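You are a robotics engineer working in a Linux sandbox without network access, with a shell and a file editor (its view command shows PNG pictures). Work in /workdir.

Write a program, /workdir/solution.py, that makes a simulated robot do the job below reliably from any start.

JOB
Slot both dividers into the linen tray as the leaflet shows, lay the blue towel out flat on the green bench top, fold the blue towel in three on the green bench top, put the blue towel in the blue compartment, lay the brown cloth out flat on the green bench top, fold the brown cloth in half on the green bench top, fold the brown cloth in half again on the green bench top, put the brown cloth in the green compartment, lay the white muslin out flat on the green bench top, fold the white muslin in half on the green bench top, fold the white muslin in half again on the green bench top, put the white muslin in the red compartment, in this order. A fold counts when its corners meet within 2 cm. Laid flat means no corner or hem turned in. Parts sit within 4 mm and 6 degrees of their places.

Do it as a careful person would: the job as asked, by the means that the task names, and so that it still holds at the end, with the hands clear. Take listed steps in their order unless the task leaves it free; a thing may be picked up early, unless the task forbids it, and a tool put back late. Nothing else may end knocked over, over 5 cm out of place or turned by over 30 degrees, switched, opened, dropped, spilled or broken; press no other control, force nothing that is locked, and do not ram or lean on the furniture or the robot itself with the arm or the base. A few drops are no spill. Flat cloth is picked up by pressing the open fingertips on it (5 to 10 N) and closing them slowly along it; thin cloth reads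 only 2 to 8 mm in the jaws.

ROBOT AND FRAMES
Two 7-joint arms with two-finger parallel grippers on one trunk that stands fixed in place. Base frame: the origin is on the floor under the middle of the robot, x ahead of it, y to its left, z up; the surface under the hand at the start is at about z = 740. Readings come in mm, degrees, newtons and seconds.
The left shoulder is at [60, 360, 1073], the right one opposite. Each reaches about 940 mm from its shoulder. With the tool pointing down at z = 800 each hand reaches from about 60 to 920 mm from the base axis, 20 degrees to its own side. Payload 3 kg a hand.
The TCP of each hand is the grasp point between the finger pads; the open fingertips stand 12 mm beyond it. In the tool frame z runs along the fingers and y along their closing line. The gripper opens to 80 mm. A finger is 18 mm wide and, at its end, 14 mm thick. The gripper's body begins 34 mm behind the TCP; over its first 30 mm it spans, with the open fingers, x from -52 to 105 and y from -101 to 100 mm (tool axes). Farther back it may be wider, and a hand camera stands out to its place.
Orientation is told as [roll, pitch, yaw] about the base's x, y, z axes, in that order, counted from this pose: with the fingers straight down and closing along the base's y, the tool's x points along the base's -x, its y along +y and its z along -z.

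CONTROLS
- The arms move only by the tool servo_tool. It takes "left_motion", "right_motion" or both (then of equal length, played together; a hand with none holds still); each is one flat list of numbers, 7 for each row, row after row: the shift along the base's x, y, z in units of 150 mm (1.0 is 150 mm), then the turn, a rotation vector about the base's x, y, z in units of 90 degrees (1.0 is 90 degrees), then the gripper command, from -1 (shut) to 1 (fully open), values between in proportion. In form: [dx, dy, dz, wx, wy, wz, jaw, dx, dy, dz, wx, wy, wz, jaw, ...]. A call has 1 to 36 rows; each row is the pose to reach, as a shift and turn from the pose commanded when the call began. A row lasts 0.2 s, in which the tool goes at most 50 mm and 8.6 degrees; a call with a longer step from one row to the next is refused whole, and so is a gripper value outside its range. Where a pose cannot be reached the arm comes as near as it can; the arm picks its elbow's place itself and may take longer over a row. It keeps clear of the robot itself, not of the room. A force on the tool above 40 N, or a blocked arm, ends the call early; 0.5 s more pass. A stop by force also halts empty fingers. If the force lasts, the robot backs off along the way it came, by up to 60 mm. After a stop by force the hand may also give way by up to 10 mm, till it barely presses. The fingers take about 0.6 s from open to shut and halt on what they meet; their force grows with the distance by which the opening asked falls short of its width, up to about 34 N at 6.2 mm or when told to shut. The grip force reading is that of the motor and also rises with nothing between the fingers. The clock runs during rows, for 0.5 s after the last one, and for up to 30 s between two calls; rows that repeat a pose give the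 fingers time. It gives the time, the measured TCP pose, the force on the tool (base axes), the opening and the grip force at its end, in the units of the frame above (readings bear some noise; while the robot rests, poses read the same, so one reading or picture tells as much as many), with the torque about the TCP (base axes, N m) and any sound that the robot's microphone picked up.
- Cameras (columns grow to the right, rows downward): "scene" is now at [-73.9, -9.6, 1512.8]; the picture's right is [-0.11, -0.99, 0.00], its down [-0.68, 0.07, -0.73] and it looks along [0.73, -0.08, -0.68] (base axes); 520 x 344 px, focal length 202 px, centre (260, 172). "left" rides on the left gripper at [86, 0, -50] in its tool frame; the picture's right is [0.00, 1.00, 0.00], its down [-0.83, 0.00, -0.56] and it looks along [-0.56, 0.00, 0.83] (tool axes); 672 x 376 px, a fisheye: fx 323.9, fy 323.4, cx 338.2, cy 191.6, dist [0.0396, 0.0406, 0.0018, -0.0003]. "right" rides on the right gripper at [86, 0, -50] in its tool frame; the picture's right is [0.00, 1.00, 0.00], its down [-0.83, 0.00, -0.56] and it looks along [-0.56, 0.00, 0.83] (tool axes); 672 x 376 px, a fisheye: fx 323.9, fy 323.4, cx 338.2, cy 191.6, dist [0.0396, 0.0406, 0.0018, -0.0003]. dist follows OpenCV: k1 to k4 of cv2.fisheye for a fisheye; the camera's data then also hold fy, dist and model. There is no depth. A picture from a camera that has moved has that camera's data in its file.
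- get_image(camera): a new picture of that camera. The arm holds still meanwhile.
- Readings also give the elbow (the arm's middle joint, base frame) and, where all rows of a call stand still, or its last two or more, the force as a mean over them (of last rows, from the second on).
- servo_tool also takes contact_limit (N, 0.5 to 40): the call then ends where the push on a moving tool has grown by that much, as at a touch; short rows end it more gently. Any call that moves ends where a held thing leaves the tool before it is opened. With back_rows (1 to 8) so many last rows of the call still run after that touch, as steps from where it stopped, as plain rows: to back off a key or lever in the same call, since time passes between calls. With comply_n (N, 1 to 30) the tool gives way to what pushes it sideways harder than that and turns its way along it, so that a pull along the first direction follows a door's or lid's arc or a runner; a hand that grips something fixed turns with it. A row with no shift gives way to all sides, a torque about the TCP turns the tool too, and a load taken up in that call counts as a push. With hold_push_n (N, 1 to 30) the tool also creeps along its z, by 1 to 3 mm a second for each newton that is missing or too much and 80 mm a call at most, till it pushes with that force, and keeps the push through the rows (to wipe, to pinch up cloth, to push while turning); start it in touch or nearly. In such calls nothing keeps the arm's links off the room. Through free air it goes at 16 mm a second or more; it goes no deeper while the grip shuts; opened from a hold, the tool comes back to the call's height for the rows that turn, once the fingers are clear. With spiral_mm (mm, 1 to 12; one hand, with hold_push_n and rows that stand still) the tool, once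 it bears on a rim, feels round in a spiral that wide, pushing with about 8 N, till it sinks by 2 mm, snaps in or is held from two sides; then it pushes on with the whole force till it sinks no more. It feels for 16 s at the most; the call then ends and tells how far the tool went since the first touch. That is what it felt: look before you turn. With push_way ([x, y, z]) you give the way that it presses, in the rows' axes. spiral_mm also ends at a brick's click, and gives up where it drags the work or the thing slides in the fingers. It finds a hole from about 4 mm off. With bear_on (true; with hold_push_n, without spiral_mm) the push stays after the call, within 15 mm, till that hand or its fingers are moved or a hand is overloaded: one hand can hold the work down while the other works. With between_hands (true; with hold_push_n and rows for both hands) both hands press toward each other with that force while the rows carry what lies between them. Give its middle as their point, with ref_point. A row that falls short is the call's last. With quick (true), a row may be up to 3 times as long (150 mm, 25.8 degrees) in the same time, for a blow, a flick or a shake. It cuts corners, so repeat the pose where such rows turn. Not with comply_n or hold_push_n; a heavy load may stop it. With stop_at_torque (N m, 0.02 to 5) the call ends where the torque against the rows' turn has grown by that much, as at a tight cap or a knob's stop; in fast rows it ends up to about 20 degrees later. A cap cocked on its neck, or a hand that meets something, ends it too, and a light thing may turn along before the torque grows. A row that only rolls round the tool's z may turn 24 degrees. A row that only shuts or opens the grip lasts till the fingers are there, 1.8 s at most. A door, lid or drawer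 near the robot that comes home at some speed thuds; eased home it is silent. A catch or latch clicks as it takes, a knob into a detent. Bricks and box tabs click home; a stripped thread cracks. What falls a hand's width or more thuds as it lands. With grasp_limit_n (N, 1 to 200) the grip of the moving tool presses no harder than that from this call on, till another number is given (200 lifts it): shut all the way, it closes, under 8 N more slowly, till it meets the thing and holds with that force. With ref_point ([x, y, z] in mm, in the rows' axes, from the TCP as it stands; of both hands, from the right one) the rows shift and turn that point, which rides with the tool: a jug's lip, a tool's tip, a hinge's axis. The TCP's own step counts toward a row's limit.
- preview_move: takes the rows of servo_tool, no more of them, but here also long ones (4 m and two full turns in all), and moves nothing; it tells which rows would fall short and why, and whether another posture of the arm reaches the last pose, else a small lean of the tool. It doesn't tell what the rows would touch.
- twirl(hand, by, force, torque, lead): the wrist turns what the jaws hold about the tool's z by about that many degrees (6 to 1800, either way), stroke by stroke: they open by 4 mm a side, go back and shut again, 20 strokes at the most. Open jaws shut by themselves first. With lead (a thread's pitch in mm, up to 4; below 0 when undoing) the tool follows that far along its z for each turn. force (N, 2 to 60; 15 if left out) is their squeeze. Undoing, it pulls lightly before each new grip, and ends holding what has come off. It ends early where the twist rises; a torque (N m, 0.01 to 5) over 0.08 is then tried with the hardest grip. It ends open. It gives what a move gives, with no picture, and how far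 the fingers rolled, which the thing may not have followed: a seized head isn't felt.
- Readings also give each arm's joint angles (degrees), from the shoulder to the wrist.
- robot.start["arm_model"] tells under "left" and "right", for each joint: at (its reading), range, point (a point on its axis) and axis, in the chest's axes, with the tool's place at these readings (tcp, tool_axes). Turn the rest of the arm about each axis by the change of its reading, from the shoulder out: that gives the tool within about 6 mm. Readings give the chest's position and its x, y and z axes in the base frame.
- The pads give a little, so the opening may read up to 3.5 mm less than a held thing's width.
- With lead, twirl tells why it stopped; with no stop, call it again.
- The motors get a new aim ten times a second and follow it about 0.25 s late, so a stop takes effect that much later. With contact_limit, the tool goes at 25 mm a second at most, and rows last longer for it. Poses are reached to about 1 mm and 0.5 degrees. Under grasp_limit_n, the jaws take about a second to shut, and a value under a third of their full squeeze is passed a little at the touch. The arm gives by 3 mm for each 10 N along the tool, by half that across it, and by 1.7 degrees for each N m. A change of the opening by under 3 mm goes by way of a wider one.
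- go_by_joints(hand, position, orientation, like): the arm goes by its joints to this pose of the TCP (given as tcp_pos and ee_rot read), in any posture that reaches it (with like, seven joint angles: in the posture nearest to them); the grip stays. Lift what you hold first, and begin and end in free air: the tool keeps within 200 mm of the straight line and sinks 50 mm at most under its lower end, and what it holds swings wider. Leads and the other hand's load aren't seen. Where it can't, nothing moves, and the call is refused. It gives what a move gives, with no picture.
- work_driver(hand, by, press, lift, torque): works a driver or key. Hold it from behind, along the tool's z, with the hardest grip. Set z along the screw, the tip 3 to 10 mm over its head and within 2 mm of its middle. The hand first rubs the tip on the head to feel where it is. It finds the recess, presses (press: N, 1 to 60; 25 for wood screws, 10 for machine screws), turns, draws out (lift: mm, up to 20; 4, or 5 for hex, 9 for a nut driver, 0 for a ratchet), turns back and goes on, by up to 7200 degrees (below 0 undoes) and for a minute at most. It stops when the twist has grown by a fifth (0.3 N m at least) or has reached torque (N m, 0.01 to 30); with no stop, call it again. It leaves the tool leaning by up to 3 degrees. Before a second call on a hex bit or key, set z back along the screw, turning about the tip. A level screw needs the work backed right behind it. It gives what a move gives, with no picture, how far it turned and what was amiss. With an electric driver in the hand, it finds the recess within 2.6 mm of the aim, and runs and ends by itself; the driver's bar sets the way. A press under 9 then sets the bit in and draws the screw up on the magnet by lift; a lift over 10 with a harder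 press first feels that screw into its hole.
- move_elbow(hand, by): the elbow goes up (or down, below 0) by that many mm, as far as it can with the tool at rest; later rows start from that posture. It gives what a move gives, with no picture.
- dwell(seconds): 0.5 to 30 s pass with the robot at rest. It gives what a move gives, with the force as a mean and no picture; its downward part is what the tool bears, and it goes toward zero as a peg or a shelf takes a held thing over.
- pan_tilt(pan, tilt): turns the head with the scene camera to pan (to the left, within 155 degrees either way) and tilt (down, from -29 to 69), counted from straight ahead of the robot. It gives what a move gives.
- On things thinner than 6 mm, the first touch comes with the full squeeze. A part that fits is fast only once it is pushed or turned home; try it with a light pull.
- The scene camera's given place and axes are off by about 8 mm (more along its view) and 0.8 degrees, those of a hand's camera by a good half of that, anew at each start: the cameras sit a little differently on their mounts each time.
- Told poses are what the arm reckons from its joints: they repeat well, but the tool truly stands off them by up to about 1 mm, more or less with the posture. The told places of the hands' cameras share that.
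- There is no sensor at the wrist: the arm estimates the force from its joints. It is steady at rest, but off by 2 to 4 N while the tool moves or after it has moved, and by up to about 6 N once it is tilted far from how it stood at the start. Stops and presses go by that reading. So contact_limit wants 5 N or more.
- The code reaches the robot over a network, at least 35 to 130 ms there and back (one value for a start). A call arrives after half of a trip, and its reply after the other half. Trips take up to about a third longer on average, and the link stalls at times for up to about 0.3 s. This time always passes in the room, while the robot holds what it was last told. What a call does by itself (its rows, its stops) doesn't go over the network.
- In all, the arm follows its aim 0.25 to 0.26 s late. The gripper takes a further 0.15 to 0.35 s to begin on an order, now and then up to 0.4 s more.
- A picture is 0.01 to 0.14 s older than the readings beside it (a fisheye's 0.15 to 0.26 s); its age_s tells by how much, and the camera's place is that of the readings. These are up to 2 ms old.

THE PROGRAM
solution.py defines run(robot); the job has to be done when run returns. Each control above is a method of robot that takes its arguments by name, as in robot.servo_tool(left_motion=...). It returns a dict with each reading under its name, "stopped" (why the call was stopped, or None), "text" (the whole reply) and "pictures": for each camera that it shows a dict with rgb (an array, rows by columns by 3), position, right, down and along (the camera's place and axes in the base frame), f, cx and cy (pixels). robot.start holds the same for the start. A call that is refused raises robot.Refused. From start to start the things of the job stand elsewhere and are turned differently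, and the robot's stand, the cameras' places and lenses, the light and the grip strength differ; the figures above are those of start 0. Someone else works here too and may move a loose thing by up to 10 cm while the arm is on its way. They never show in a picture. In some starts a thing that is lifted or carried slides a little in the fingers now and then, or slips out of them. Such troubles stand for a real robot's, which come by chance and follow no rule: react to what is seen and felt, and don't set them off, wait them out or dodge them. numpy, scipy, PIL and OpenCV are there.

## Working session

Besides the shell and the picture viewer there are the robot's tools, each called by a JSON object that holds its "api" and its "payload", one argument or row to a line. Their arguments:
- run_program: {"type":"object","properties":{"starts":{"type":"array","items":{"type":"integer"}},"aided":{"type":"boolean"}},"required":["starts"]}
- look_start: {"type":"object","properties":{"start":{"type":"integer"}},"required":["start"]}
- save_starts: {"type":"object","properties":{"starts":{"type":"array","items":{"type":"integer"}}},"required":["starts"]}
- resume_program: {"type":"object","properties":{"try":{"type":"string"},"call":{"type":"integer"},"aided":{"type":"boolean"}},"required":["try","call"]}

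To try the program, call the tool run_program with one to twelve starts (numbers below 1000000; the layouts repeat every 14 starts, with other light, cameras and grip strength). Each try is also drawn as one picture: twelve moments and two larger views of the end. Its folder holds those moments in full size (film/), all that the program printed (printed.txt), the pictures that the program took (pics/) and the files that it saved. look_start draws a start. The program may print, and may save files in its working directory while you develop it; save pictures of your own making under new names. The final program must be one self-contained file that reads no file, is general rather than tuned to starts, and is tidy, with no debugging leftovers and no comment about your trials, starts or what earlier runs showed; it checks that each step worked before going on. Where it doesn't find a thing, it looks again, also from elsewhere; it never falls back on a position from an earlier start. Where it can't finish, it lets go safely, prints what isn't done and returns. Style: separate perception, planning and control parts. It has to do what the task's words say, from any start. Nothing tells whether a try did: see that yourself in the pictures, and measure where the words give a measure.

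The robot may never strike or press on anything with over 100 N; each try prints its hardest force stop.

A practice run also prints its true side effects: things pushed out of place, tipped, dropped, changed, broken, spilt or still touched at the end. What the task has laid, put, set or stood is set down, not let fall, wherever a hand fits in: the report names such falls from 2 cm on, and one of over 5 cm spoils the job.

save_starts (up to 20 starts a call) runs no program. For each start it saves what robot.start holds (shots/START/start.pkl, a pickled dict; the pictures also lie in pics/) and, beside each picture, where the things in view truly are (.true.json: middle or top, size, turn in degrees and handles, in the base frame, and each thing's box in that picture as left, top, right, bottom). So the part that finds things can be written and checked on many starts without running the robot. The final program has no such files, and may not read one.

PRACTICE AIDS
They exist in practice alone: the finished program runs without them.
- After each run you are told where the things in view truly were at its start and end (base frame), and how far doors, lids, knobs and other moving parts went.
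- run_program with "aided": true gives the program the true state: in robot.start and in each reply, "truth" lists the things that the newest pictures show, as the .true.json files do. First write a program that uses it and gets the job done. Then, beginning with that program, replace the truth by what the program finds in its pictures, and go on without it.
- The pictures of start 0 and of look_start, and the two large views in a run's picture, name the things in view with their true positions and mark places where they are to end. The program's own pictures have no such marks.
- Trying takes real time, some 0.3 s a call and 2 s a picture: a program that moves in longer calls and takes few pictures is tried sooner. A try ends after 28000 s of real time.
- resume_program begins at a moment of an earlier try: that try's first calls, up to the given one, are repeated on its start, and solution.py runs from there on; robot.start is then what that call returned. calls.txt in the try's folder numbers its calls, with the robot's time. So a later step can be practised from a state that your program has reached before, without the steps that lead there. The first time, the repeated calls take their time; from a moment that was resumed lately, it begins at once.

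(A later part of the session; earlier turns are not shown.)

```bash
cd /workdir; ls dev; wc -l dev/p[0-9]*.py; cat dev/build.sh 2>/dev/null || cat build.sh
```

```text
base0.py
build.sh
ds.py
e_a.py
e_cal.py
e_dev.py
e_div.py
e_f.py
e_g.py
e_h.py
e_i.py
e_j.py
e_lib.py
e_sq.py
harness.py
kinks.py
lg.sh
mkcal.py
mkds.py
mont.py
off.py
p0_head.py
p1_geom.py
p2a_view.py
p2b_tray.py
p2c_cloth.py
p2d_panel.py
p3a_pose.py
p3b_cloth.py
p3c_fold.py
p4a_arms.py
p4b_handling.py
p5a_job.py
p5b_cloth.py
seq.py
t_cal.py
t_cal2.py
t_cal3.py
t_col.py
t_div.py
t_div2.py
t_seg.py
t_tip.py
   67 dev/p0_head.py
   64 dev/p1_geom.py
  197 dev/p2a_view.py
  171 dev/p2b_tray.py
  132 dev/p2c_cloth.py
   82 dev/p2d_panel.py
  200 dev/p3a_pose.py
  184 dev/p3b_cloth.py
   93 dev/p3c_fold.py
  138 dev/p4a_arms.py
   73 dev/p4b_handling.py
  142 dev/p5a_job.py
  239 dev/p5b_cloth.py
 1782 total
#!/bin/bash
# build.sh EXPERIMENT.py  -> development build;  build.sh final -> clean file
cd /workdir/dev
if [ "$1" = final ]; then cat p[0-9]*.py | grep -v '# DEV$' > ../solution.py
else (cat p[0-9]*.py | sed 's/^def run(robot)/def main(robot)/'; cat harness.py; cat "$@" </dev/null) > ../solution.py; fi
python3 -m py_compile ../solution.py && wc -l ../solution.py
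```

```bash
cd /workdir/dev; cat p0_head.py p1_geom.py p2a_view.py
```

```text
"""Fit the dividers into the linen tray, then spread, fold and stow three cloths.

Lengths are in mm, angles in degrees, forces in N; places are in the robot's base frame.
The file has four parts: geometry, perception, planning and control. The job follows them.
"""
import itertools
from dataclasses import dataclass, replace

import cv2
import numpy as np
from scipy import ndimage
from scipy.optimize import least_squares
from scipy.spatial.transform import Rotation

# The robot
HANDS = ("left", "right")
SIDE = {"left": 1.0, "right": -1.0}
SHOULDER = {"left": np.array([60.0, 360.0, 1073.0]), "right": np.array([60.0, -360.0, 1073.0])}
WRIST_REACH, WRIST_BEHIND_TCP, WRIST_ASIDE = 715.0, 207.0, 88.0
WRIST_TURN = (-203.0, 113.0)
FINGERTIP, FULLY_OPEN = 12.0, 80.0
GRIPPER_UNDERSIDE = [(x, y, -34.0) for x, half in ((-52, 60), (0, 101), (105, 60)) for y in (-half, half)]
HAND_BALLS = np.array([(0, -70, -62, 36), (0, 70, -62, 36), (0, 0, -70, 52), (75, -35, -60, 36),
                       (75, 35, -60, 36), (0, 0, -140, 58), (0, 0, -215, 62)], float)
CAMERA_IN_TOOL, CAMERA_SQUINT = np.array([86.0, 0.0, -50.0]), 34.0

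# The bench, the tray and its dividers
BENCH_Z, BENCH_WIDTH, BENCH_RIM = 740.0, 1176.0, 12.0
BACK_LIMIT, EDGE_CLEARANCE, OVERHANG = 958.0, 4.0, 13.0
TRAY_HALF, TRAY_INNER_HALF = 186.0, 178.0
TRAY_FLOOR_Z, TRAY_RIM_Z = BENCH_Z + 6.0, BENCH_Z + 40.0
PATCH_NEAR, PATCH_FAR = 12.0, 171.0
COMPARTMENT_MIDDLE = 91.5
DIVIDER_THICKNESS, DIVIDER_HEIGHT = 10.0, 42.0


@dataclass(frozen=True)
class Divider:
    """A divider, its place in the tray's frame, and where along it the fingers may hold it."""
    name: str
    length: float
    place: tuple
    turn: float
    holds: tuple


DIVIDERS = (Divider("long divider", 354.0, (0.0, 0.0), 0.0, (28.0, -28.0)),
            Divider("short divider", 171.0, (0.0, COMPARTMENT_MIDDLE), 90.0, (0, 25, -25, 45, -45)))


@dataclass(frozen=True)
class Cloth:
    """A cloth, its size, the layers that each fold makes, and its place in the tray's frame."""
    name: str
    colour: str
    size: tuple
    folds: tuple
    compartment: str
    place: tuple


CLOTHS = (Cloth("blue towel", "blue", (415.0, 297.0), (3,), "blue", (0.0, -COMPARTMENT_MIDDLE)),
          Cloth("brown cloth", "brown", (277.0, 277.0), (2, 2), "green",
                (COMPARTMENT_MIDDLE, COMPARTMENT_MIDDLE)),
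          Cloth("white muslin", "white", (277.0, 277.0), (2, 2), "red",
                (-COMPARTMENT_MIDDLE, COMPARTMENT_MIDDLE)))
CLOTH_COLOURS = tuple(cloth.colour for cloth in CLOTHS)


# ----------------------------------------------------------------------------------------------
# Geometry
# ----------------------------------------------------------------------------------------------

UP = np.array([0.0, 0.0, 1.0])
FINGERS_DOWN = np.diag([-1.0, 1.0, -1.0])


def unit(v):
    v = np.asarray(v, float)
    return v / max(np.linalg.norm(v), 1e-9)


def heading(degrees):
    return np.array([np.cos(np.radians(degrees)), np.sin(np.radians(degrees))])


def bearing(v):
    return float(np.degrees(np.arctan2(v[1], v[0])))


def left_of(v):
    return np.array([-v[1], v[0]])


def wrap(angle, period=360.0):
    return (angle + period / 2) % period - period / 2


def dist(a, b):
    return float(np.linalg.norm(np.asarray(a, float) - np.asarray(b, float)))


def at_height(xy, z):
    xy = np.asarray(xy, float)
    return np.concatenate([xy[..., :2], np.full(xy.shape[:-1] + (1,), z)], axis=-1)


def rotation(vector_degrees):
    return Rotation.from_rotvec(np.asarray(vector_degrees, float), degrees=True).as_matrix()


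def fit_line(points):
    """The middle of the points, and their direction from the first toward the last."""
    middle = points.mean(axis=0)
    direction = np.linalg.svd(points - middle, full_matrices=False)[2][0]
    return middle, direction if direction @ (points[-1] - points[0]) >= 0 else -direction


@dataclass
class Frame:
    """A place and a turn in the plane of the bench."""
    origin: np.ndarray
    yaw: float

    def world(self, local):
        local, x = np.asarray(local, float), heading(self.yaw)
        return self.origin + local[..., :1] * x + local[..., 1:2] * left_of(x)

    def local(self, world):
        x = heading(self.yaw)
        return (np.asarray(world, float)[..., :2] - self.origin) @ np.array([x, left_of(x)]).T


# ----------------------------------------------------------------------------------------------
# Perception
# ----------------------------------------------------------------------------------------------

# Colours as log(red/green), log(blue/green), counted from the green of the bench top.
TINT = {"bench": (0.0, 0.0), "wood": (0.40, -0.34), "red patch": (0.92, -0.05),
        "green patch": (-0.26, -0.28), "blue patch": (-0.21, 0.45),
        "blue": (-0.17, 0.41), "brown": (0.43, -0.33), "white": (0.17, 0.04)}


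class Camera:
    """What has been learnt of a camera: the errors of its told pose, and its colour cast.

    `mount` holds a shift and a turn in the camera's axes, then the arm's tilt about x and y.
    """
    MOUNT_SPREAD = (4.0, 4.0, 4.0, 0.45, 0.45, 0.45, 0.3, 0.3)

    def __init__(self):
        self.mount = np.zeros(8)
        self.bench_chroma = np.zeros(2)

    def learn_cast(self, view):
        self.bench_chroma = np.zeros(2)
        rgb, shown = view.sample(Grid(550, 1000, -450, 450, 4.0).points(BENCH_Z))
        tints, commonest = view.tint(rgb[shown]), np.array([-0.19, -0.10])
        for radius in (0.2, 0.12, 0.08, 0.06):
            near = np.linalg.norm(tints - commonest, axis=1) < radius
            if near.sum() > 50:
                commonest = np.median(tints[near], axis=0)
        self.bench_chroma = commonest


class View:
    """One picture, and the mapping between it and the room."""

    def __init__(self, picture, camera, opening=None):
        self.picture, self.camera = picture, camera
        self.told_axes = Rotation.from_matrix(
            np.array([picture[k] for k in ("right", "down", "along")], float).T).as_matrix()
        self.rgb = np.asarray(picture["rgb"], np.float32)
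        self.free = self._outside_fingers(opening)

    @property
    def position(self):
        return self.picture["position"] + self.told_axes @ self.camera.mount[:3]

    def _pixels(self, in_camera):
        p = self.picture
        radius = np.maximum(np.hypot(in_camera[..., 0], in_camera[..., 1]), 1e-9)
        angle = np.minimum(np.arctan2(radius, in_camera[..., 2]), 1.5)
        if p.get("model") == "fisheye":
            bent = angle * np.polyval(list(p["dist"])[::-1] + [1.0], angle ** 2)
        else:
            bent = np.tan(angle)
        focal = np.array([p["f"], p.get("fy", p["f"])])
        return in_camera[..., :2] * (bent / radius)[..., None] * focal + [p["cx"], p["cy"]]

    def project(self, points):
        mount = self.camera.mount
        axes = rotation([*mount[6:], 0.0]) @ self.told_axes @ rotation(mount[3:6])
        return self._pixels((points - self.position) @ axes) - 0.5

    def slid_to(self, points, z):
        """Where the lines of sight through these points cross a height."""
        rays = points - self.position
        return self.position + rays * (z - self.position[2]) / rays[..., 2:]

    def _outside_fingers(self, opening):
        free = np.ones(self.rgb.shape[:2], np.uint8)
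        if opening is not None:
            camera_axes = np.array([[0, 1, 0], [-0.83, 0, -0.56], [-0.56, 0, 0.83]]).T
            for side in (-1, 1):
                box = [(x, side * (opening / 2 + y), z) for x in (-16, 16)
                       for y, z in ((-8, 16), (22, 16), (42, -36), (-8, -36))]
                outline = self._pixels((np.array(box) - CAMERA_IN_TOOL) @ camera_axes)
                cv2.fillConvexPoly(free, cv2.convexHull(outline.astype(np.int32)), 0)
        free[[0, -1], :] = free[:, [0, -1]] = 0
        return free

    def sample(self, points):
        """Colours at a 2-D array of points in the room, and which of them the picture shows."""
        x, y = np.moveaxis(self.project(points).astype(np.float32), -1, 0)
        return (cv2.remap(self.rgb, x, y, cv2.INTER_LINEAR),
                cv2.remap(self.free, x, y, cv2.INTER_NEAREST) > 0)

    def tint(self, rgb):
        """Colour ratios, which are much the same in light and in shade."""
        log = np.log(rgb + 4.0)
        return log[..., ::2] - log[..., 1:2] - self.camera.bench_chroma

    def mismatch(self, rgb, name):
        """How far colours are from a named one. Overexposure makes it paler."""
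        fullness = np.where(rgb.max(axis=-1, keepdims=True) > 248, 0.7, 1.0)
        return np.linalg.norm(self.tint(rgb) - fullness * TINT[name], axis=-1)

    def coloured(self, points, name, tolerance):
        rgb, shown = self.sample(points)
        return shown & (self.mismatch(cv2.blur(rgb, (3, 3)), name) < tolerance)


class Grid:
    """A level raster: rows run along x, columns along y."""

    def __init__(self, x0, x1, y0, y1, step):
        self.first, self.step = np.array([x0, y0], float), step
        self.xy = np.stack(np.meshgrid(np.arange(x0, x1, step), np.arange(y0, y1, step),
                                       indexing="ij"), axis=-1).astype(float)

    @classmethod
    def around(cls, xy, half, step):
        return cls(xy[0] - half, xy[0] + half, xy[1] - half, xy[1] + half, step)

    def points(self, z):
        return at_height(self.xy, z)

    def at(self, raster, xy):
        cell = np.moveaxis((np.asarray(xy) - self.first) / self.step, -1, 0)
        return ndimage.map_coordinates(raster.astype(np.float32), cell, order=1)


def blobs(mask, least=1):
    """The connected parts of a mask, largest first."""
    count, labels, stats, _ = cv2.connectedComponentsWithStats(mask.astype(np.uint8))
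    order = 1 + np.argsort(-stats[1:count, cv2.CC_STAT_AREA])
    return [labels == i for i in order if stats[i, cv2.CC_STAT_AREA] >= least]


def opened(mask, size):
    disc = cv2.getStructuringElement(cv2.MORPH_ELLIPSE, (size, size))
    return cv2.morphologyEx(mask.astype(np.uint8), cv2.MORPH_OPEN, disc) > 0


def find_edges(view, points, outward, inside, outside, search):
    """Look along `outward` from each point for the step between two colours.

    Gives which points have such a step, and the pixels of those steps.
    """
    pixel = np.median(np.linalg.norm(points - view.position, axis=1)) / view.picture["f"]
    offsets = np.arange(-search - 3 * pixel, search + 3 * pixel, pixel / 4)
    lines = points[:, None] + offsets[:, None] * outward[:, None]
    rgb, shown = view.sample(lines)
    change = np.subtract(TINT[outside], TINT[inside])
    share = (view.tint(rgb) - TINT[inside]) @ change / (change @ change)
    slope = ndimage.gaussian_filter1d(np.clip(share, -0.2, 1.2), 4, axis=1, order=1)
    rows = np.arange(len(points))
    peak = 10 + np.argmax(slope[:, 10:-10], axis=1)
    before, after = rgb[rows, peak - 10], rgb[rows, peak + 10]
    found = (shown[rows, peak - 10] & shown[rows, peak + 10]
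             & (view.mismatch(before, inside) < 0.22) & (view.mismatch(after, outside) < 0.35))
    across = rgb[rows[:, None], peak[:, None] + np.arange(-10, 11)] - before[:, None]
    step = after - before
    mixed = np.einsum("nkc,nc->nk", across, step) / (np.sum(step ** 2, axis=1)[:, None] + 1e-6)
    where = offsets[peak] + (0.5 - mixed).sum(axis=1) * pixel / 4
    found &= np.abs(where - offsets[peak]) < 1.5 * pixel
    return found, view.project(points + where[:, None] * outward)[found]


def along_edges(edges, spacing):
    """Points on (start, end) edges with their normals, which point to the edge's right."""
    points, normals = [], []
    for start, end in np.asarray(edges, float):
        count = max(int(dist(start, end) / spacing), 2)
        points += list(start + np.linspace(0.06, 0.94, count)[:, None] * (end - start))
        normals += [-left_of(unit(end - start))] * count
    return np.array(points), np.array(normals)


def box_edges(x0, x1, y0, y1):
    corners = [(x0, y0), (x1, y0), (x1, y1), (x0, y1)]
    return list(zip(corners, corners[1:] + corners[:1]))


class EdgeMatch:
    """Points of a model's edges, paired with the edges that one view shows."""

    def __init__(self, view, frame, z, local, normals, inside, outside, search):
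        self.view, self.z, self.local, self.pixels, self.normals = view, z, local[:0], None, None
        if len(local) == 0:
            return
        points = at_height(frame.world(local), z)
        outward = at_height(frame.world(normals) - frame.origin, 0.0)
        found, self.pixels = find_edges(view, points, outward, inside, outside, search)
        tangent = view.project(points + np.cross(UP, outward)) - view.project(points)
        tangent = tangent[found] / np.linalg.norm(tangent[found], axis=1, keepdims=True)
        self.local, self.normals = local[found], tangent[:, ::-1] * [1, -1]

    def errors(self, frame):
        if len(self.local) == 0:
            return np.zeros(0)
        pixels = self.view.project(at_height(frame.world(self.local), self.z))
        return np.sum((pixels - self.pixels) * self.normals, axis=1)


def robust_fit(errors, start, scale):
    return least_squares(errors, start, loss="cauchy", f_scale=scale, max_nfev=25).x
```

```bash
cd /workdir/dev; cat p2b_tray.py p2c_cloth.py p2d_panel.py
```

```text
# The tray's frame: x runs from the red compartment to the green one, the blue one lies at -y.
PATCHES = {"red patch": (-PATCH_FAR, -PATCH_NEAR, PATCH_NEAR, PATCH_FAR),
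           "green patch": (PATCH_NEAR, PATCH_FAR, PATCH_NEAR, PATCH_FAR),
           "blue patch": (-PATCH_FAR, PATCH_FAR, -PATCH_FAR, -PATCH_NEAR)}


def spot_tray(view):
    """The tray's rough frame from two neighbouring floor patches, or None."""
    grid = Grid(400, 1200, -1000, 700, 4.0)
    points = grid.points(TRAY_FLOOR_Z)
    middles = {}
    for name, (x0, x1, y0, y1) in PATCHES.items():
        least = 0.4 * (x1 - x0) * (y1 - y0) / grid.step ** 2
        parts = blobs(opened(view.coloured(points, name, 0.2), 3), least)
        middles[name] = [grid.xy[part].mean(axis=0) for part in parts]
    for other, direction in (("green patch", 0.0), ("blue patch", -63.4)):
        apart = COMPARTMENT_MIDDLE * (2.0 if other == "green patch" else np.sqrt(5.0))
        for red, middle in itertools.product(middles["red patch"], middles[other]):
            if abs(dist(red, middle) - apart) < 30:
                turned = Frame(red, bearing(middle - red) - direction)
                return Frame(turned.world([COMPARTMENT_MIDDLE, -COMPARTMENT_MIDDLE]), turned.yaw)
    return None


def match_tray(view, tray, search):
    eye = tray.local(view.position)
    wall_share = (TRAY_RIM_Z - TRAY_FLOOR_Z) / (view.position[2] - TRAY_FLOOR_Z)
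    matches = []
    for name, box in PATCHES.items():
        local, normals = along_edges(box_edges(*box), 9.0)
        beyond = local + 2.0 * normals
        clear = np.abs(beyond + wall_share * (eye - beyond)).max(axis=1) < TRAY_INNER_HALF
        matches.append(EdgeMatch(view, tray, TRAY_FLOOR_Z, local[clear], normals[clear],
                                 name, "wood", search))
    return matches


def spot_bench(view):
    """The frame at the near left corner of the green top, x pointing away; or None."""
    grid = Grid(350, 950, -500, 900, 3.0)
    parts = blobs(opened(view.coloured(grid.points(BENCH_Z), "bench", 0.085), 3), 4000)
    if not parts:
        return None
    green = grid.xy[parts[0]]

    def corner(yaw):
        turned = Frame(np.zeros(2), yaw)
        local = turned.local(green)
        near, left = np.percentile(local[:, 0], 0.2), np.percentile(local[:, 1], 99.9)
        return np.sum(local[:, 0] < near + 15), Frame(turned.world([near, left]), yaw)

    return max(map(corner, np.arange(-20, 20.1, 0.5)), key=lambda c: c[0])[1]


def match_bench(view, bench, search):
    local, normals = along_edges([((0, 0), (0, -1100)), ((550, 0), (0, 0))], 12.0)
    near = np.linalg.norm(bench.world(local) - view.position[:2], axis=1) < 550
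    return [EdgeMatch(view, bench, BENCH_Z, local[near], normals[near], "bench", "wood", search)]


def calibrate(views, cameras, tray, bench):
    """Fit the cameras' mounts, the tray and the bench to the edges in many views.

    The mounts are written into `cameras`. Also gives the median error in pixels.
    """
    mount_spread = np.tile(Camera.MOUNT_SPREAD, len(cameras))

    def unpack(p):
        for camera, mount in zip(cameras, np.split(p[6:], len(cameras))):
            camera.mount = mount
        return Frame(p[0:2], p[2]), Frame(p[3:5], p[5])

    def errors(p):
        tray, bench = unpack(p)
        return np.concatenate([m.errors(tray) for m in on_tray]
                              + [m.errors(bench) for m in on_bench] + [0.3 * p[6:] / mount_spread])

    p = np.concatenate([tray.origin, [tray.yaw], bench.origin, [bench.yaw]]
                       + [camera.mount for camera in cameras])
    for search in (20.0, 8.0, 3.0):
        tray, bench = unpack(p)
        on_tray = [m for view in views for m in match_tray(view, tray, search)]
        on_bench = [m for view in views for m in match_bench(view, bench, search)]
        p = robust_fit(errors, p, search / 8)
    return (*unpack(p), float(np.median(np.abs(errors(p)))))


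def fit_frame(frame, match, least):
    """Refine a frame by the edges that `match(frame, search)` finds; None if too few agree."""
    for search in (14.0, 14.0, 6.0, 2.5):
        matches, start = match(frame, search), np.append(frame.origin, frame.yaw)

        def errors(p):
            return np.concatenate([m.errors(Frame(p[:2], p[2])) for m in matches]
                                  + [0.2 * (p - start)])

        p = robust_fit(errors, start, search / 6)
        frame = Frame(p[:2], p[2])
    return frame if np.sum(np.abs(errors(p)) < 1.2) >= least else None


def find_tray(view):
    rough = spot_tray(view)
    return rough and fit_frame(rough, lambda frame, search: match_tray(view, frame, search), 60)


def spot_divider(views, divider, tray, bench):
    """The rough frame of a divider that stands on the bench, x along it; or None."""
    grid = Grid(500, 1100, -900, 600, 3.0)
    points = grid.points(BENCH_Z + DIVIDER_HEIGHT / 2)
    on_bench = bench.local(grid.xy)
    wood = (on_bench[..., 0] > 4) & (on_bench[..., 1] < -4) & (on_bench[..., 1] > 4 - BENCH_WIDTH)
    seen = np.zeros_like(wood)
    for view in views:
        shown = view.sample(points)[1]
        for z in (BENCH_Z, TRAY_RIM_Z):
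            shown &= np.abs(tray.local(view.slid_to(points, z))).max(axis=-1) > TRAY_HALF + 4
        wood &= view.coloured(points, "wood", 0.25) | ~shown
        seen |= shown
    wood &= seen
    half, best = divider.length / 2, (0.6, None)
    offsets = Grid.around((0, 0), 3 * (half // 3 + 14) + 1.5, 3.0).xy + 1.5
    for yaw in np.arange(-90, 90, 2.0):
        along, across = np.abs(np.moveaxis(Frame(np.zeros(2), yaw).local(offsets), -1, 0))
        core = (along < half) & (across < 3.5)
        flanks = (along < half) & (np.abs(across - 27) < 4)
        ends = (np.abs(along - half - 26) < 10) & (across < 5)
        kernel = core / core.sum() - flanks / flanks.sum() - ends / ends.sum()
        score = cv2.filter2D(wood.astype(np.float32), -1, kernel, borderType=cv2.BORDER_CONSTANT)
        if score.max() > best[0]:
            best = score.max(), Frame(grid.xy[score > score.max() - 0.005].mean(axis=0), yaw)
    return best[1]


def match_divider(view, divider, frame, search):
    """Match the outline of a standing divider: of each face the lower edge if it is in sight."""
    half, thin = divider.length / 2, DIVIDER_THICKNESS / 2
    eye, matches = frame.local(view.position), []
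    for edge in box_edges(-half, half, -thin, thin):
        is_end = dist(*edge) <= DIVIDER_THICKNESS
        local, normals = along_edges([edge], 1.0 if is_end else 6.0)
        keep = np.abs(local[:, 1]) < 3 if is_end else np.abs(local[:, 0]) > 16
        z = BENCH_Z if (eye - local[0]) @ normals[0] > 0 else BENCH_Z + DIVIDER_HEIGHT
        matches.append(EdgeMatch(view, frame, z, local[keep], normals[keep], "wood", "bench", search))
    return matches


def find_divider(view, divider, tray, bench):
    """The exact frame of a standing divider, from a view from above it; or None."""
    rough = spot_divider([view], divider, tray, bench)
    frame = rough and fit_frame(rough, lambda f, search: match_divider(view, divider, f, search),
                                divider.length / 8)
    if frame and any(len(end.local) >= 3 for end in match_divider(view, divider, frame, 2.5)[1::2]):
        return frame
    return None


def sits_in_slots(view, divider, tray):
    """Whether the divider's top edge stands where it should, seen from the red compartment's side."""
    frame = Frame(tray.world(divider.place), tray.yaw + divider.turn)
    beyond = "green patch" if divider.turn else "blue patch"
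    for side in (-1, 1):
        local = np.stack([side * np.linspace(0.15, 0.33, 10) * divider.length,
                          np.full(10, -DIVIDER_THICKNESS / 2)], axis=1)
        match = EdgeMatch(view, frame, TRAY_FLOOR_Z + DIVIDER_HEIGHT, local,
                          np.tile([0.0, -1.0], (10, 1)), "wood", beyond, 7.0)
        if len(match.local) < 6:
            return False
    return True


@dataclass(eq=False)
class Tip:
    """A place where a cloth's outline juts out. It may be a corner, or the end of a fold."""
    xy: np.ndarray
    index: int
    inward: np.ndarray
    edges: dict
    angle: float
    bluntness: float
    runs: tuple
    mottle: float
    parallax: float

    @property
    def chance(self):
        """How likely this is an own corner: those are square or keen, crisp, even and low."""
        odds = (np.interp(self.angle, (42, 60, 88, 110, 150), (2.7, 0.7, 1.7, 0.9, -2.0))
                - 0.2 * min(self.bluntness, 6) - 0.8 * np.log(12 * self.mottle + 0.25)
                - 0.5 * np.log1p(self.parallax))
        return 1 / (1 + np.exp(-odds))


def colour_share(view, points, colour):
    """How fully each point shows the cloth's colour rather than the bench's or another cloth's."""
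    rgb, shown = view.sample(points)
    rgb = cv2.GaussianBlur(rgb, (0, 0), 0.7)
    tints, own = view.tint(rgb), np.array(TINT[colour])
    share = np.clip(tints @ own / (own @ own), 0.0, 1.0)
    rivals = np.min([np.linalg.norm(tints - TINT[other], axis=-1) * (1.6 if other == "white" else 1.0)
                     for other in CLOTH_COLOURS if other != colour], axis=0)
    mine = np.linalg.norm(tints - share[..., None] * own, axis=-1)
    share[rivals < mine * (1.6 if colour == "white" else 1.0)] = 0.0
    return share, shown, rgb.sum(axis=-1)


class Outline:
    """What a cloth covers of a level surface, as far as all views agree on it."""
    STEP = 2.0

    def __init__(self, grid, mask, shares, brightness):
        self.grid, self.mask, self.shares, self.brightness = grid, mask, shares, brightness
        self.area = mask.sum() * grid.step ** 2
        self.middle = grid.xy[mask].mean(axis=0)
        self.depth = ndimage.distance_transform_edt(mask) * grid.step
        self.rim = self._trace_rim()

    @classmethod
    def find(cls, views, colour, grid, allowed, z=BENCH_Z + 1):
        shares, shown, brightness = zip(*(colour_share(v, grid.points(z), colour) for v in views))
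        shares = [np.where(seen, share, 1.0) for share, seen in zip(shares, shown)]
        covered = (np.min(shares, axis=0) > 0.45) & np.any(shown, axis=0) & allowed
        cores = blobs(opened(covered, 7), 3000 / grid.step ** 2)
        if not cores:
            return None
        mask = ndimage.binary_dilation(cores[0], iterations=8, mask=opened(covered, 2) | cores[0])
        mask = ndimage.binary_fill_holes(mask)
        middle = at_height(grid.xy[mask].mean(axis=0), z)
        nearest = np.argmin([dist(view.position, middle) for view in views])
        return cls(grid, mask, shares, brightness[nearest])

    def _trace_rim(self):
        """Evenly spaced points round the cloth, anticlockwise."""
        fine = cv2.resize(self.mask.astype(np.float32), None, fx=3, fy=3, interpolation=cv2.INTER_LINEAR)
        contours = cv2.findContours((fine > 0.4).astype(np.uint8), cv2.RETR_EXTERNAL,
                                    cv2.CHAIN_APPROX_NONE)[0]
        cells = max(contours, key=len)[:, 0, ::-1].astype(float)
        points = self.grid.first + ndimage.gaussian_filter1d(cells - 1, 2.5, axis=0,
                                                             mode="wrap") * self.grid.step / 3
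        closed = np.vstack([points, points[:1]])
        along = np.append(0.0, np.cumsum(np.linalg.norm(np.diff(closed, axis=0), axis=1)))
        steps = np.arange(0.0, along[-1] - self.STEP / 2, self.STEP)
        return np.stack([np.interp(steps, along, closed[:, k]) for k in (0, 1)], axis=1)

    def stretch(self, index, first, last):
        """The rim's points from `first` to `last` mm on from a point of it."""
        way = 1 if last >= first else -1
        offsets = np.arange(round(first / self.STEP), round(last / self.STEP) + way, way)
        return self.rim[(index + offsets) % len(self.rim)]

    def straight_run(self, index, way, tolerance=2.5):
        """How far the rim runs straight on from a point."""
        length = 16.0
        while length < 420:
            points = self.stretch(index, 6 * way, (length + 6) * way)
            if np.abs((points - points[0]) @ left_of(unit(points[-1] - points[0]))).max() > tolerance:
                break
            length += 6
        return length

    def tips(self):
        ahead, behind = (np.roll(self.rim, k, axis=0) - self.rim for k in (-9, 9))
        turn = 180 - np.degrees(np.arctan2(ahead[:, 0] * behind[:, 1] - ahead[:, 1] * behind[:, 0],
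                                           np.sum(ahead * behind, axis=1))) % 360
        peaks = (turn == ndimage.maximum_filter1d(turn, 19, mode="wrap")) & (turn > 28)
        return [self._tip(index) for index in np.flatnonzero(peaks)]

    def _tip(self, index):
        (a, u), (b, v) = (fit_line(self.stretch(index, 6 * way, 30 * way)) for way in (1, -1))
        inward = unit(left_of(u) - left_of(v)) if u @ v < 0 else unit(u + v)
        xy = self.rim[index]
        bluntness = (abs((xy - a) @ left_of(u)) + abs((xy - b) @ left_of(v))) / 2
        near = np.linalg.norm(self.grid.xy - xy, axis=-1) < 45
        inside = self.brightness[near & (self.depth > 4.5)]
        mottle = inside.std() / inside.mean() if len(inside) > 5 else 1.0
        disputed = near & (np.ptp(self.shares, axis=0) > 0.5)
        return Tip(xy, index, inward, {1: u, -1: v}, float(np.degrees(np.arccos(np.clip(u @ v, -1, 1)))), bluntness,
                   (self.straight_run(index, 1), self.straight_run(index, -1)), mottle,
                   disputed.sum() * self.grid.step ** 2 / 90)

    def foothold(self, way):
        """A spot well inside the cloth: near its edge toward `way`, or its middle if that is zero."""
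        spots = self.grid.xy[self.depth >= min(30.0 if any(way) else 55.0, self.depth.max() - 2)] - self.middle
        merit = spots @ way - 0.8 * np.abs(spots @ left_of(way)) - 0.1 * np.linalg.norm(spots, axis=1)
        return self.middle + spots[np.argmax(merit)]

    def box(self):
        """The smallest rectangle round the cloth: its frame, x along the longer side, and its size."""
        middle, size, turn = cv2.minAreaRect(self.rim.astype(np.float32))
        turn += 90.0 if size[1] > size[0] else 0.0
        return Frame(np.array(middle), wrap(turn, 180.0)), np.array(sorted(size, reverse=True))


def find_cloth(views, colour, tray, bench):
    """The outline of a cloth that lies on the bench, or None."""
    grid = Grid(500, 1000, -500, 560, 2.0)
    on_bench = bench.local(grid.xy)
    allowed = ((on_bench[..., 0] > 2) & (on_bench[..., 1] < -2)
               & (np.abs(tray.local(grid.xy)).max(axis=-1) > TRAY_HALF + 4)
               & ((grid.xy[..., 0] < BACK_LIMIT + 12) | (on_bench[..., 1] > -300)))
    return Outline.find(views, colour, grid, allowed)


def crossing(first, second):
    """Where two lines meet, each given by a point and a direction."""
    (a, u), (b, v) = first, second
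    return a + u * ((b - a) @ left_of(v)) / (u @ left_of(v))


@dataclass(frozen=True, eq=False)
class Panel:
    """The four-sided figure that a cloth's outline comes nearest to.

    The corners run anticlockwise from the front hem's left end. `gaps` tells how far the outline
    stays from each of them, `waviness` how far it strays from the sides between them.
    """
    corners: np.ndarray
    gaps: np.ndarray
    waviness: float

    @classmethod
    def fit(cls, outline):
        frame, size = outline.box()
        corners = frame.world(np.array([(-1, 1), (-1, -1), (1, -1), (1, 1)]) * size / 2)
        for _ in range(2):
            sides = list(zip(corners, np.roll(corners, -1, axis=0)))
            off = np.array([np.abs((outline.rim - a) @ left_of(unit(b - a))) for a, b in sides])
            lines, strays = [], []
            for k, (a, b) in enumerate(sides):
                along = (outline.rim - a) @ unit(b - a)
                points = outline.rim[(off.argmin(axis=0) == k) & (along > 16) & (along < dist(a, b) - 16)]
                points = points if len(points) > 10 else np.array([a, b])
                fitted = cv2.fitLine(points.astype(np.float32), cv2.DIST_L1, 0, 0.01, 0.001).ravel()
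                usable = abs(fitted[:2] @ unit(b - a)) > 0.9
                lines.append((fitted[2:], fitted[:2]) if usable else (a, unit(b - a)))
                strays.append(np.abs((points - lines[-1][0]) @ left_of(lines[-1][1])).max())
            corners = np.array([crossing(lines[k - 1], lines[k]) for k in range(4)], float)
        gaps = np.linalg.norm(outline.rim - corners[:, None], axis=2).min(axis=1)
        return cls(corners, gaps, max(strays)).facing(0.0)

    @property
    def middle(self):
        return self.corners.mean(axis=0)

    @property
    def yaw(self):
        """The bearing from the front hem into the cloth."""
        return bearing(left_of(self.corners[1] - self.corners[0]))

    @property
    def sides(self):
        return np.linalg.norm(np.roll(self.corners, -1, axis=0) - self.corners, axis=1)

    @property
    def size(self):
        """The depth from the front hem, and the width along it."""
        return np.array([self.sides[1::2].mean(), self.sides[::2].mean()])

    @property
    def frame(self):
        return Frame(self.middle, self.yaw)

    def rolled(self, by):
        return replace(self, corners=np.roll(self.corners, by, axis=0), gaps=np.roll(self.gaps, by))

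    def facing(self, yaw):
        """The same panel, with that hem as its front which brings its yaw nearest to this one."""
        return min(map(self.rolled, range(4)), key=lambda panel: abs(wrap(panel.yaw - yaw)))

    def lengthwise(self, yaw):
        """Like facing, but with a short hem as the front."""
        ends = [panel for panel in map(self.rolled, range(4)) if panel.size[0] >= panel.size[1]]
        return min(ends, key=lambda panel: abs(wrap(panel.yaw - yaw)))

    def moved(self, shift, turn):
        corners = Frame(self.middle + shift, self.yaw + turn).world(self.frame.local(self.corners))
        return replace(self, corners=corners)

    def matched_at_back(self, seen):
        """This panel, moved so that its back corners lie on those of one whose front is hidden."""
        hems = [panel.corners[3] - panel.corners[2] for panel in (self, seen)]
        turned = self.moved(np.zeros(2), wrap(bearing(hems[1]) - bearing(hems[0])))
        return turned.moved(seen.corners[2:].mean(axis=0) - turned.corners[2:].mean(axis=0), 0.0)
```

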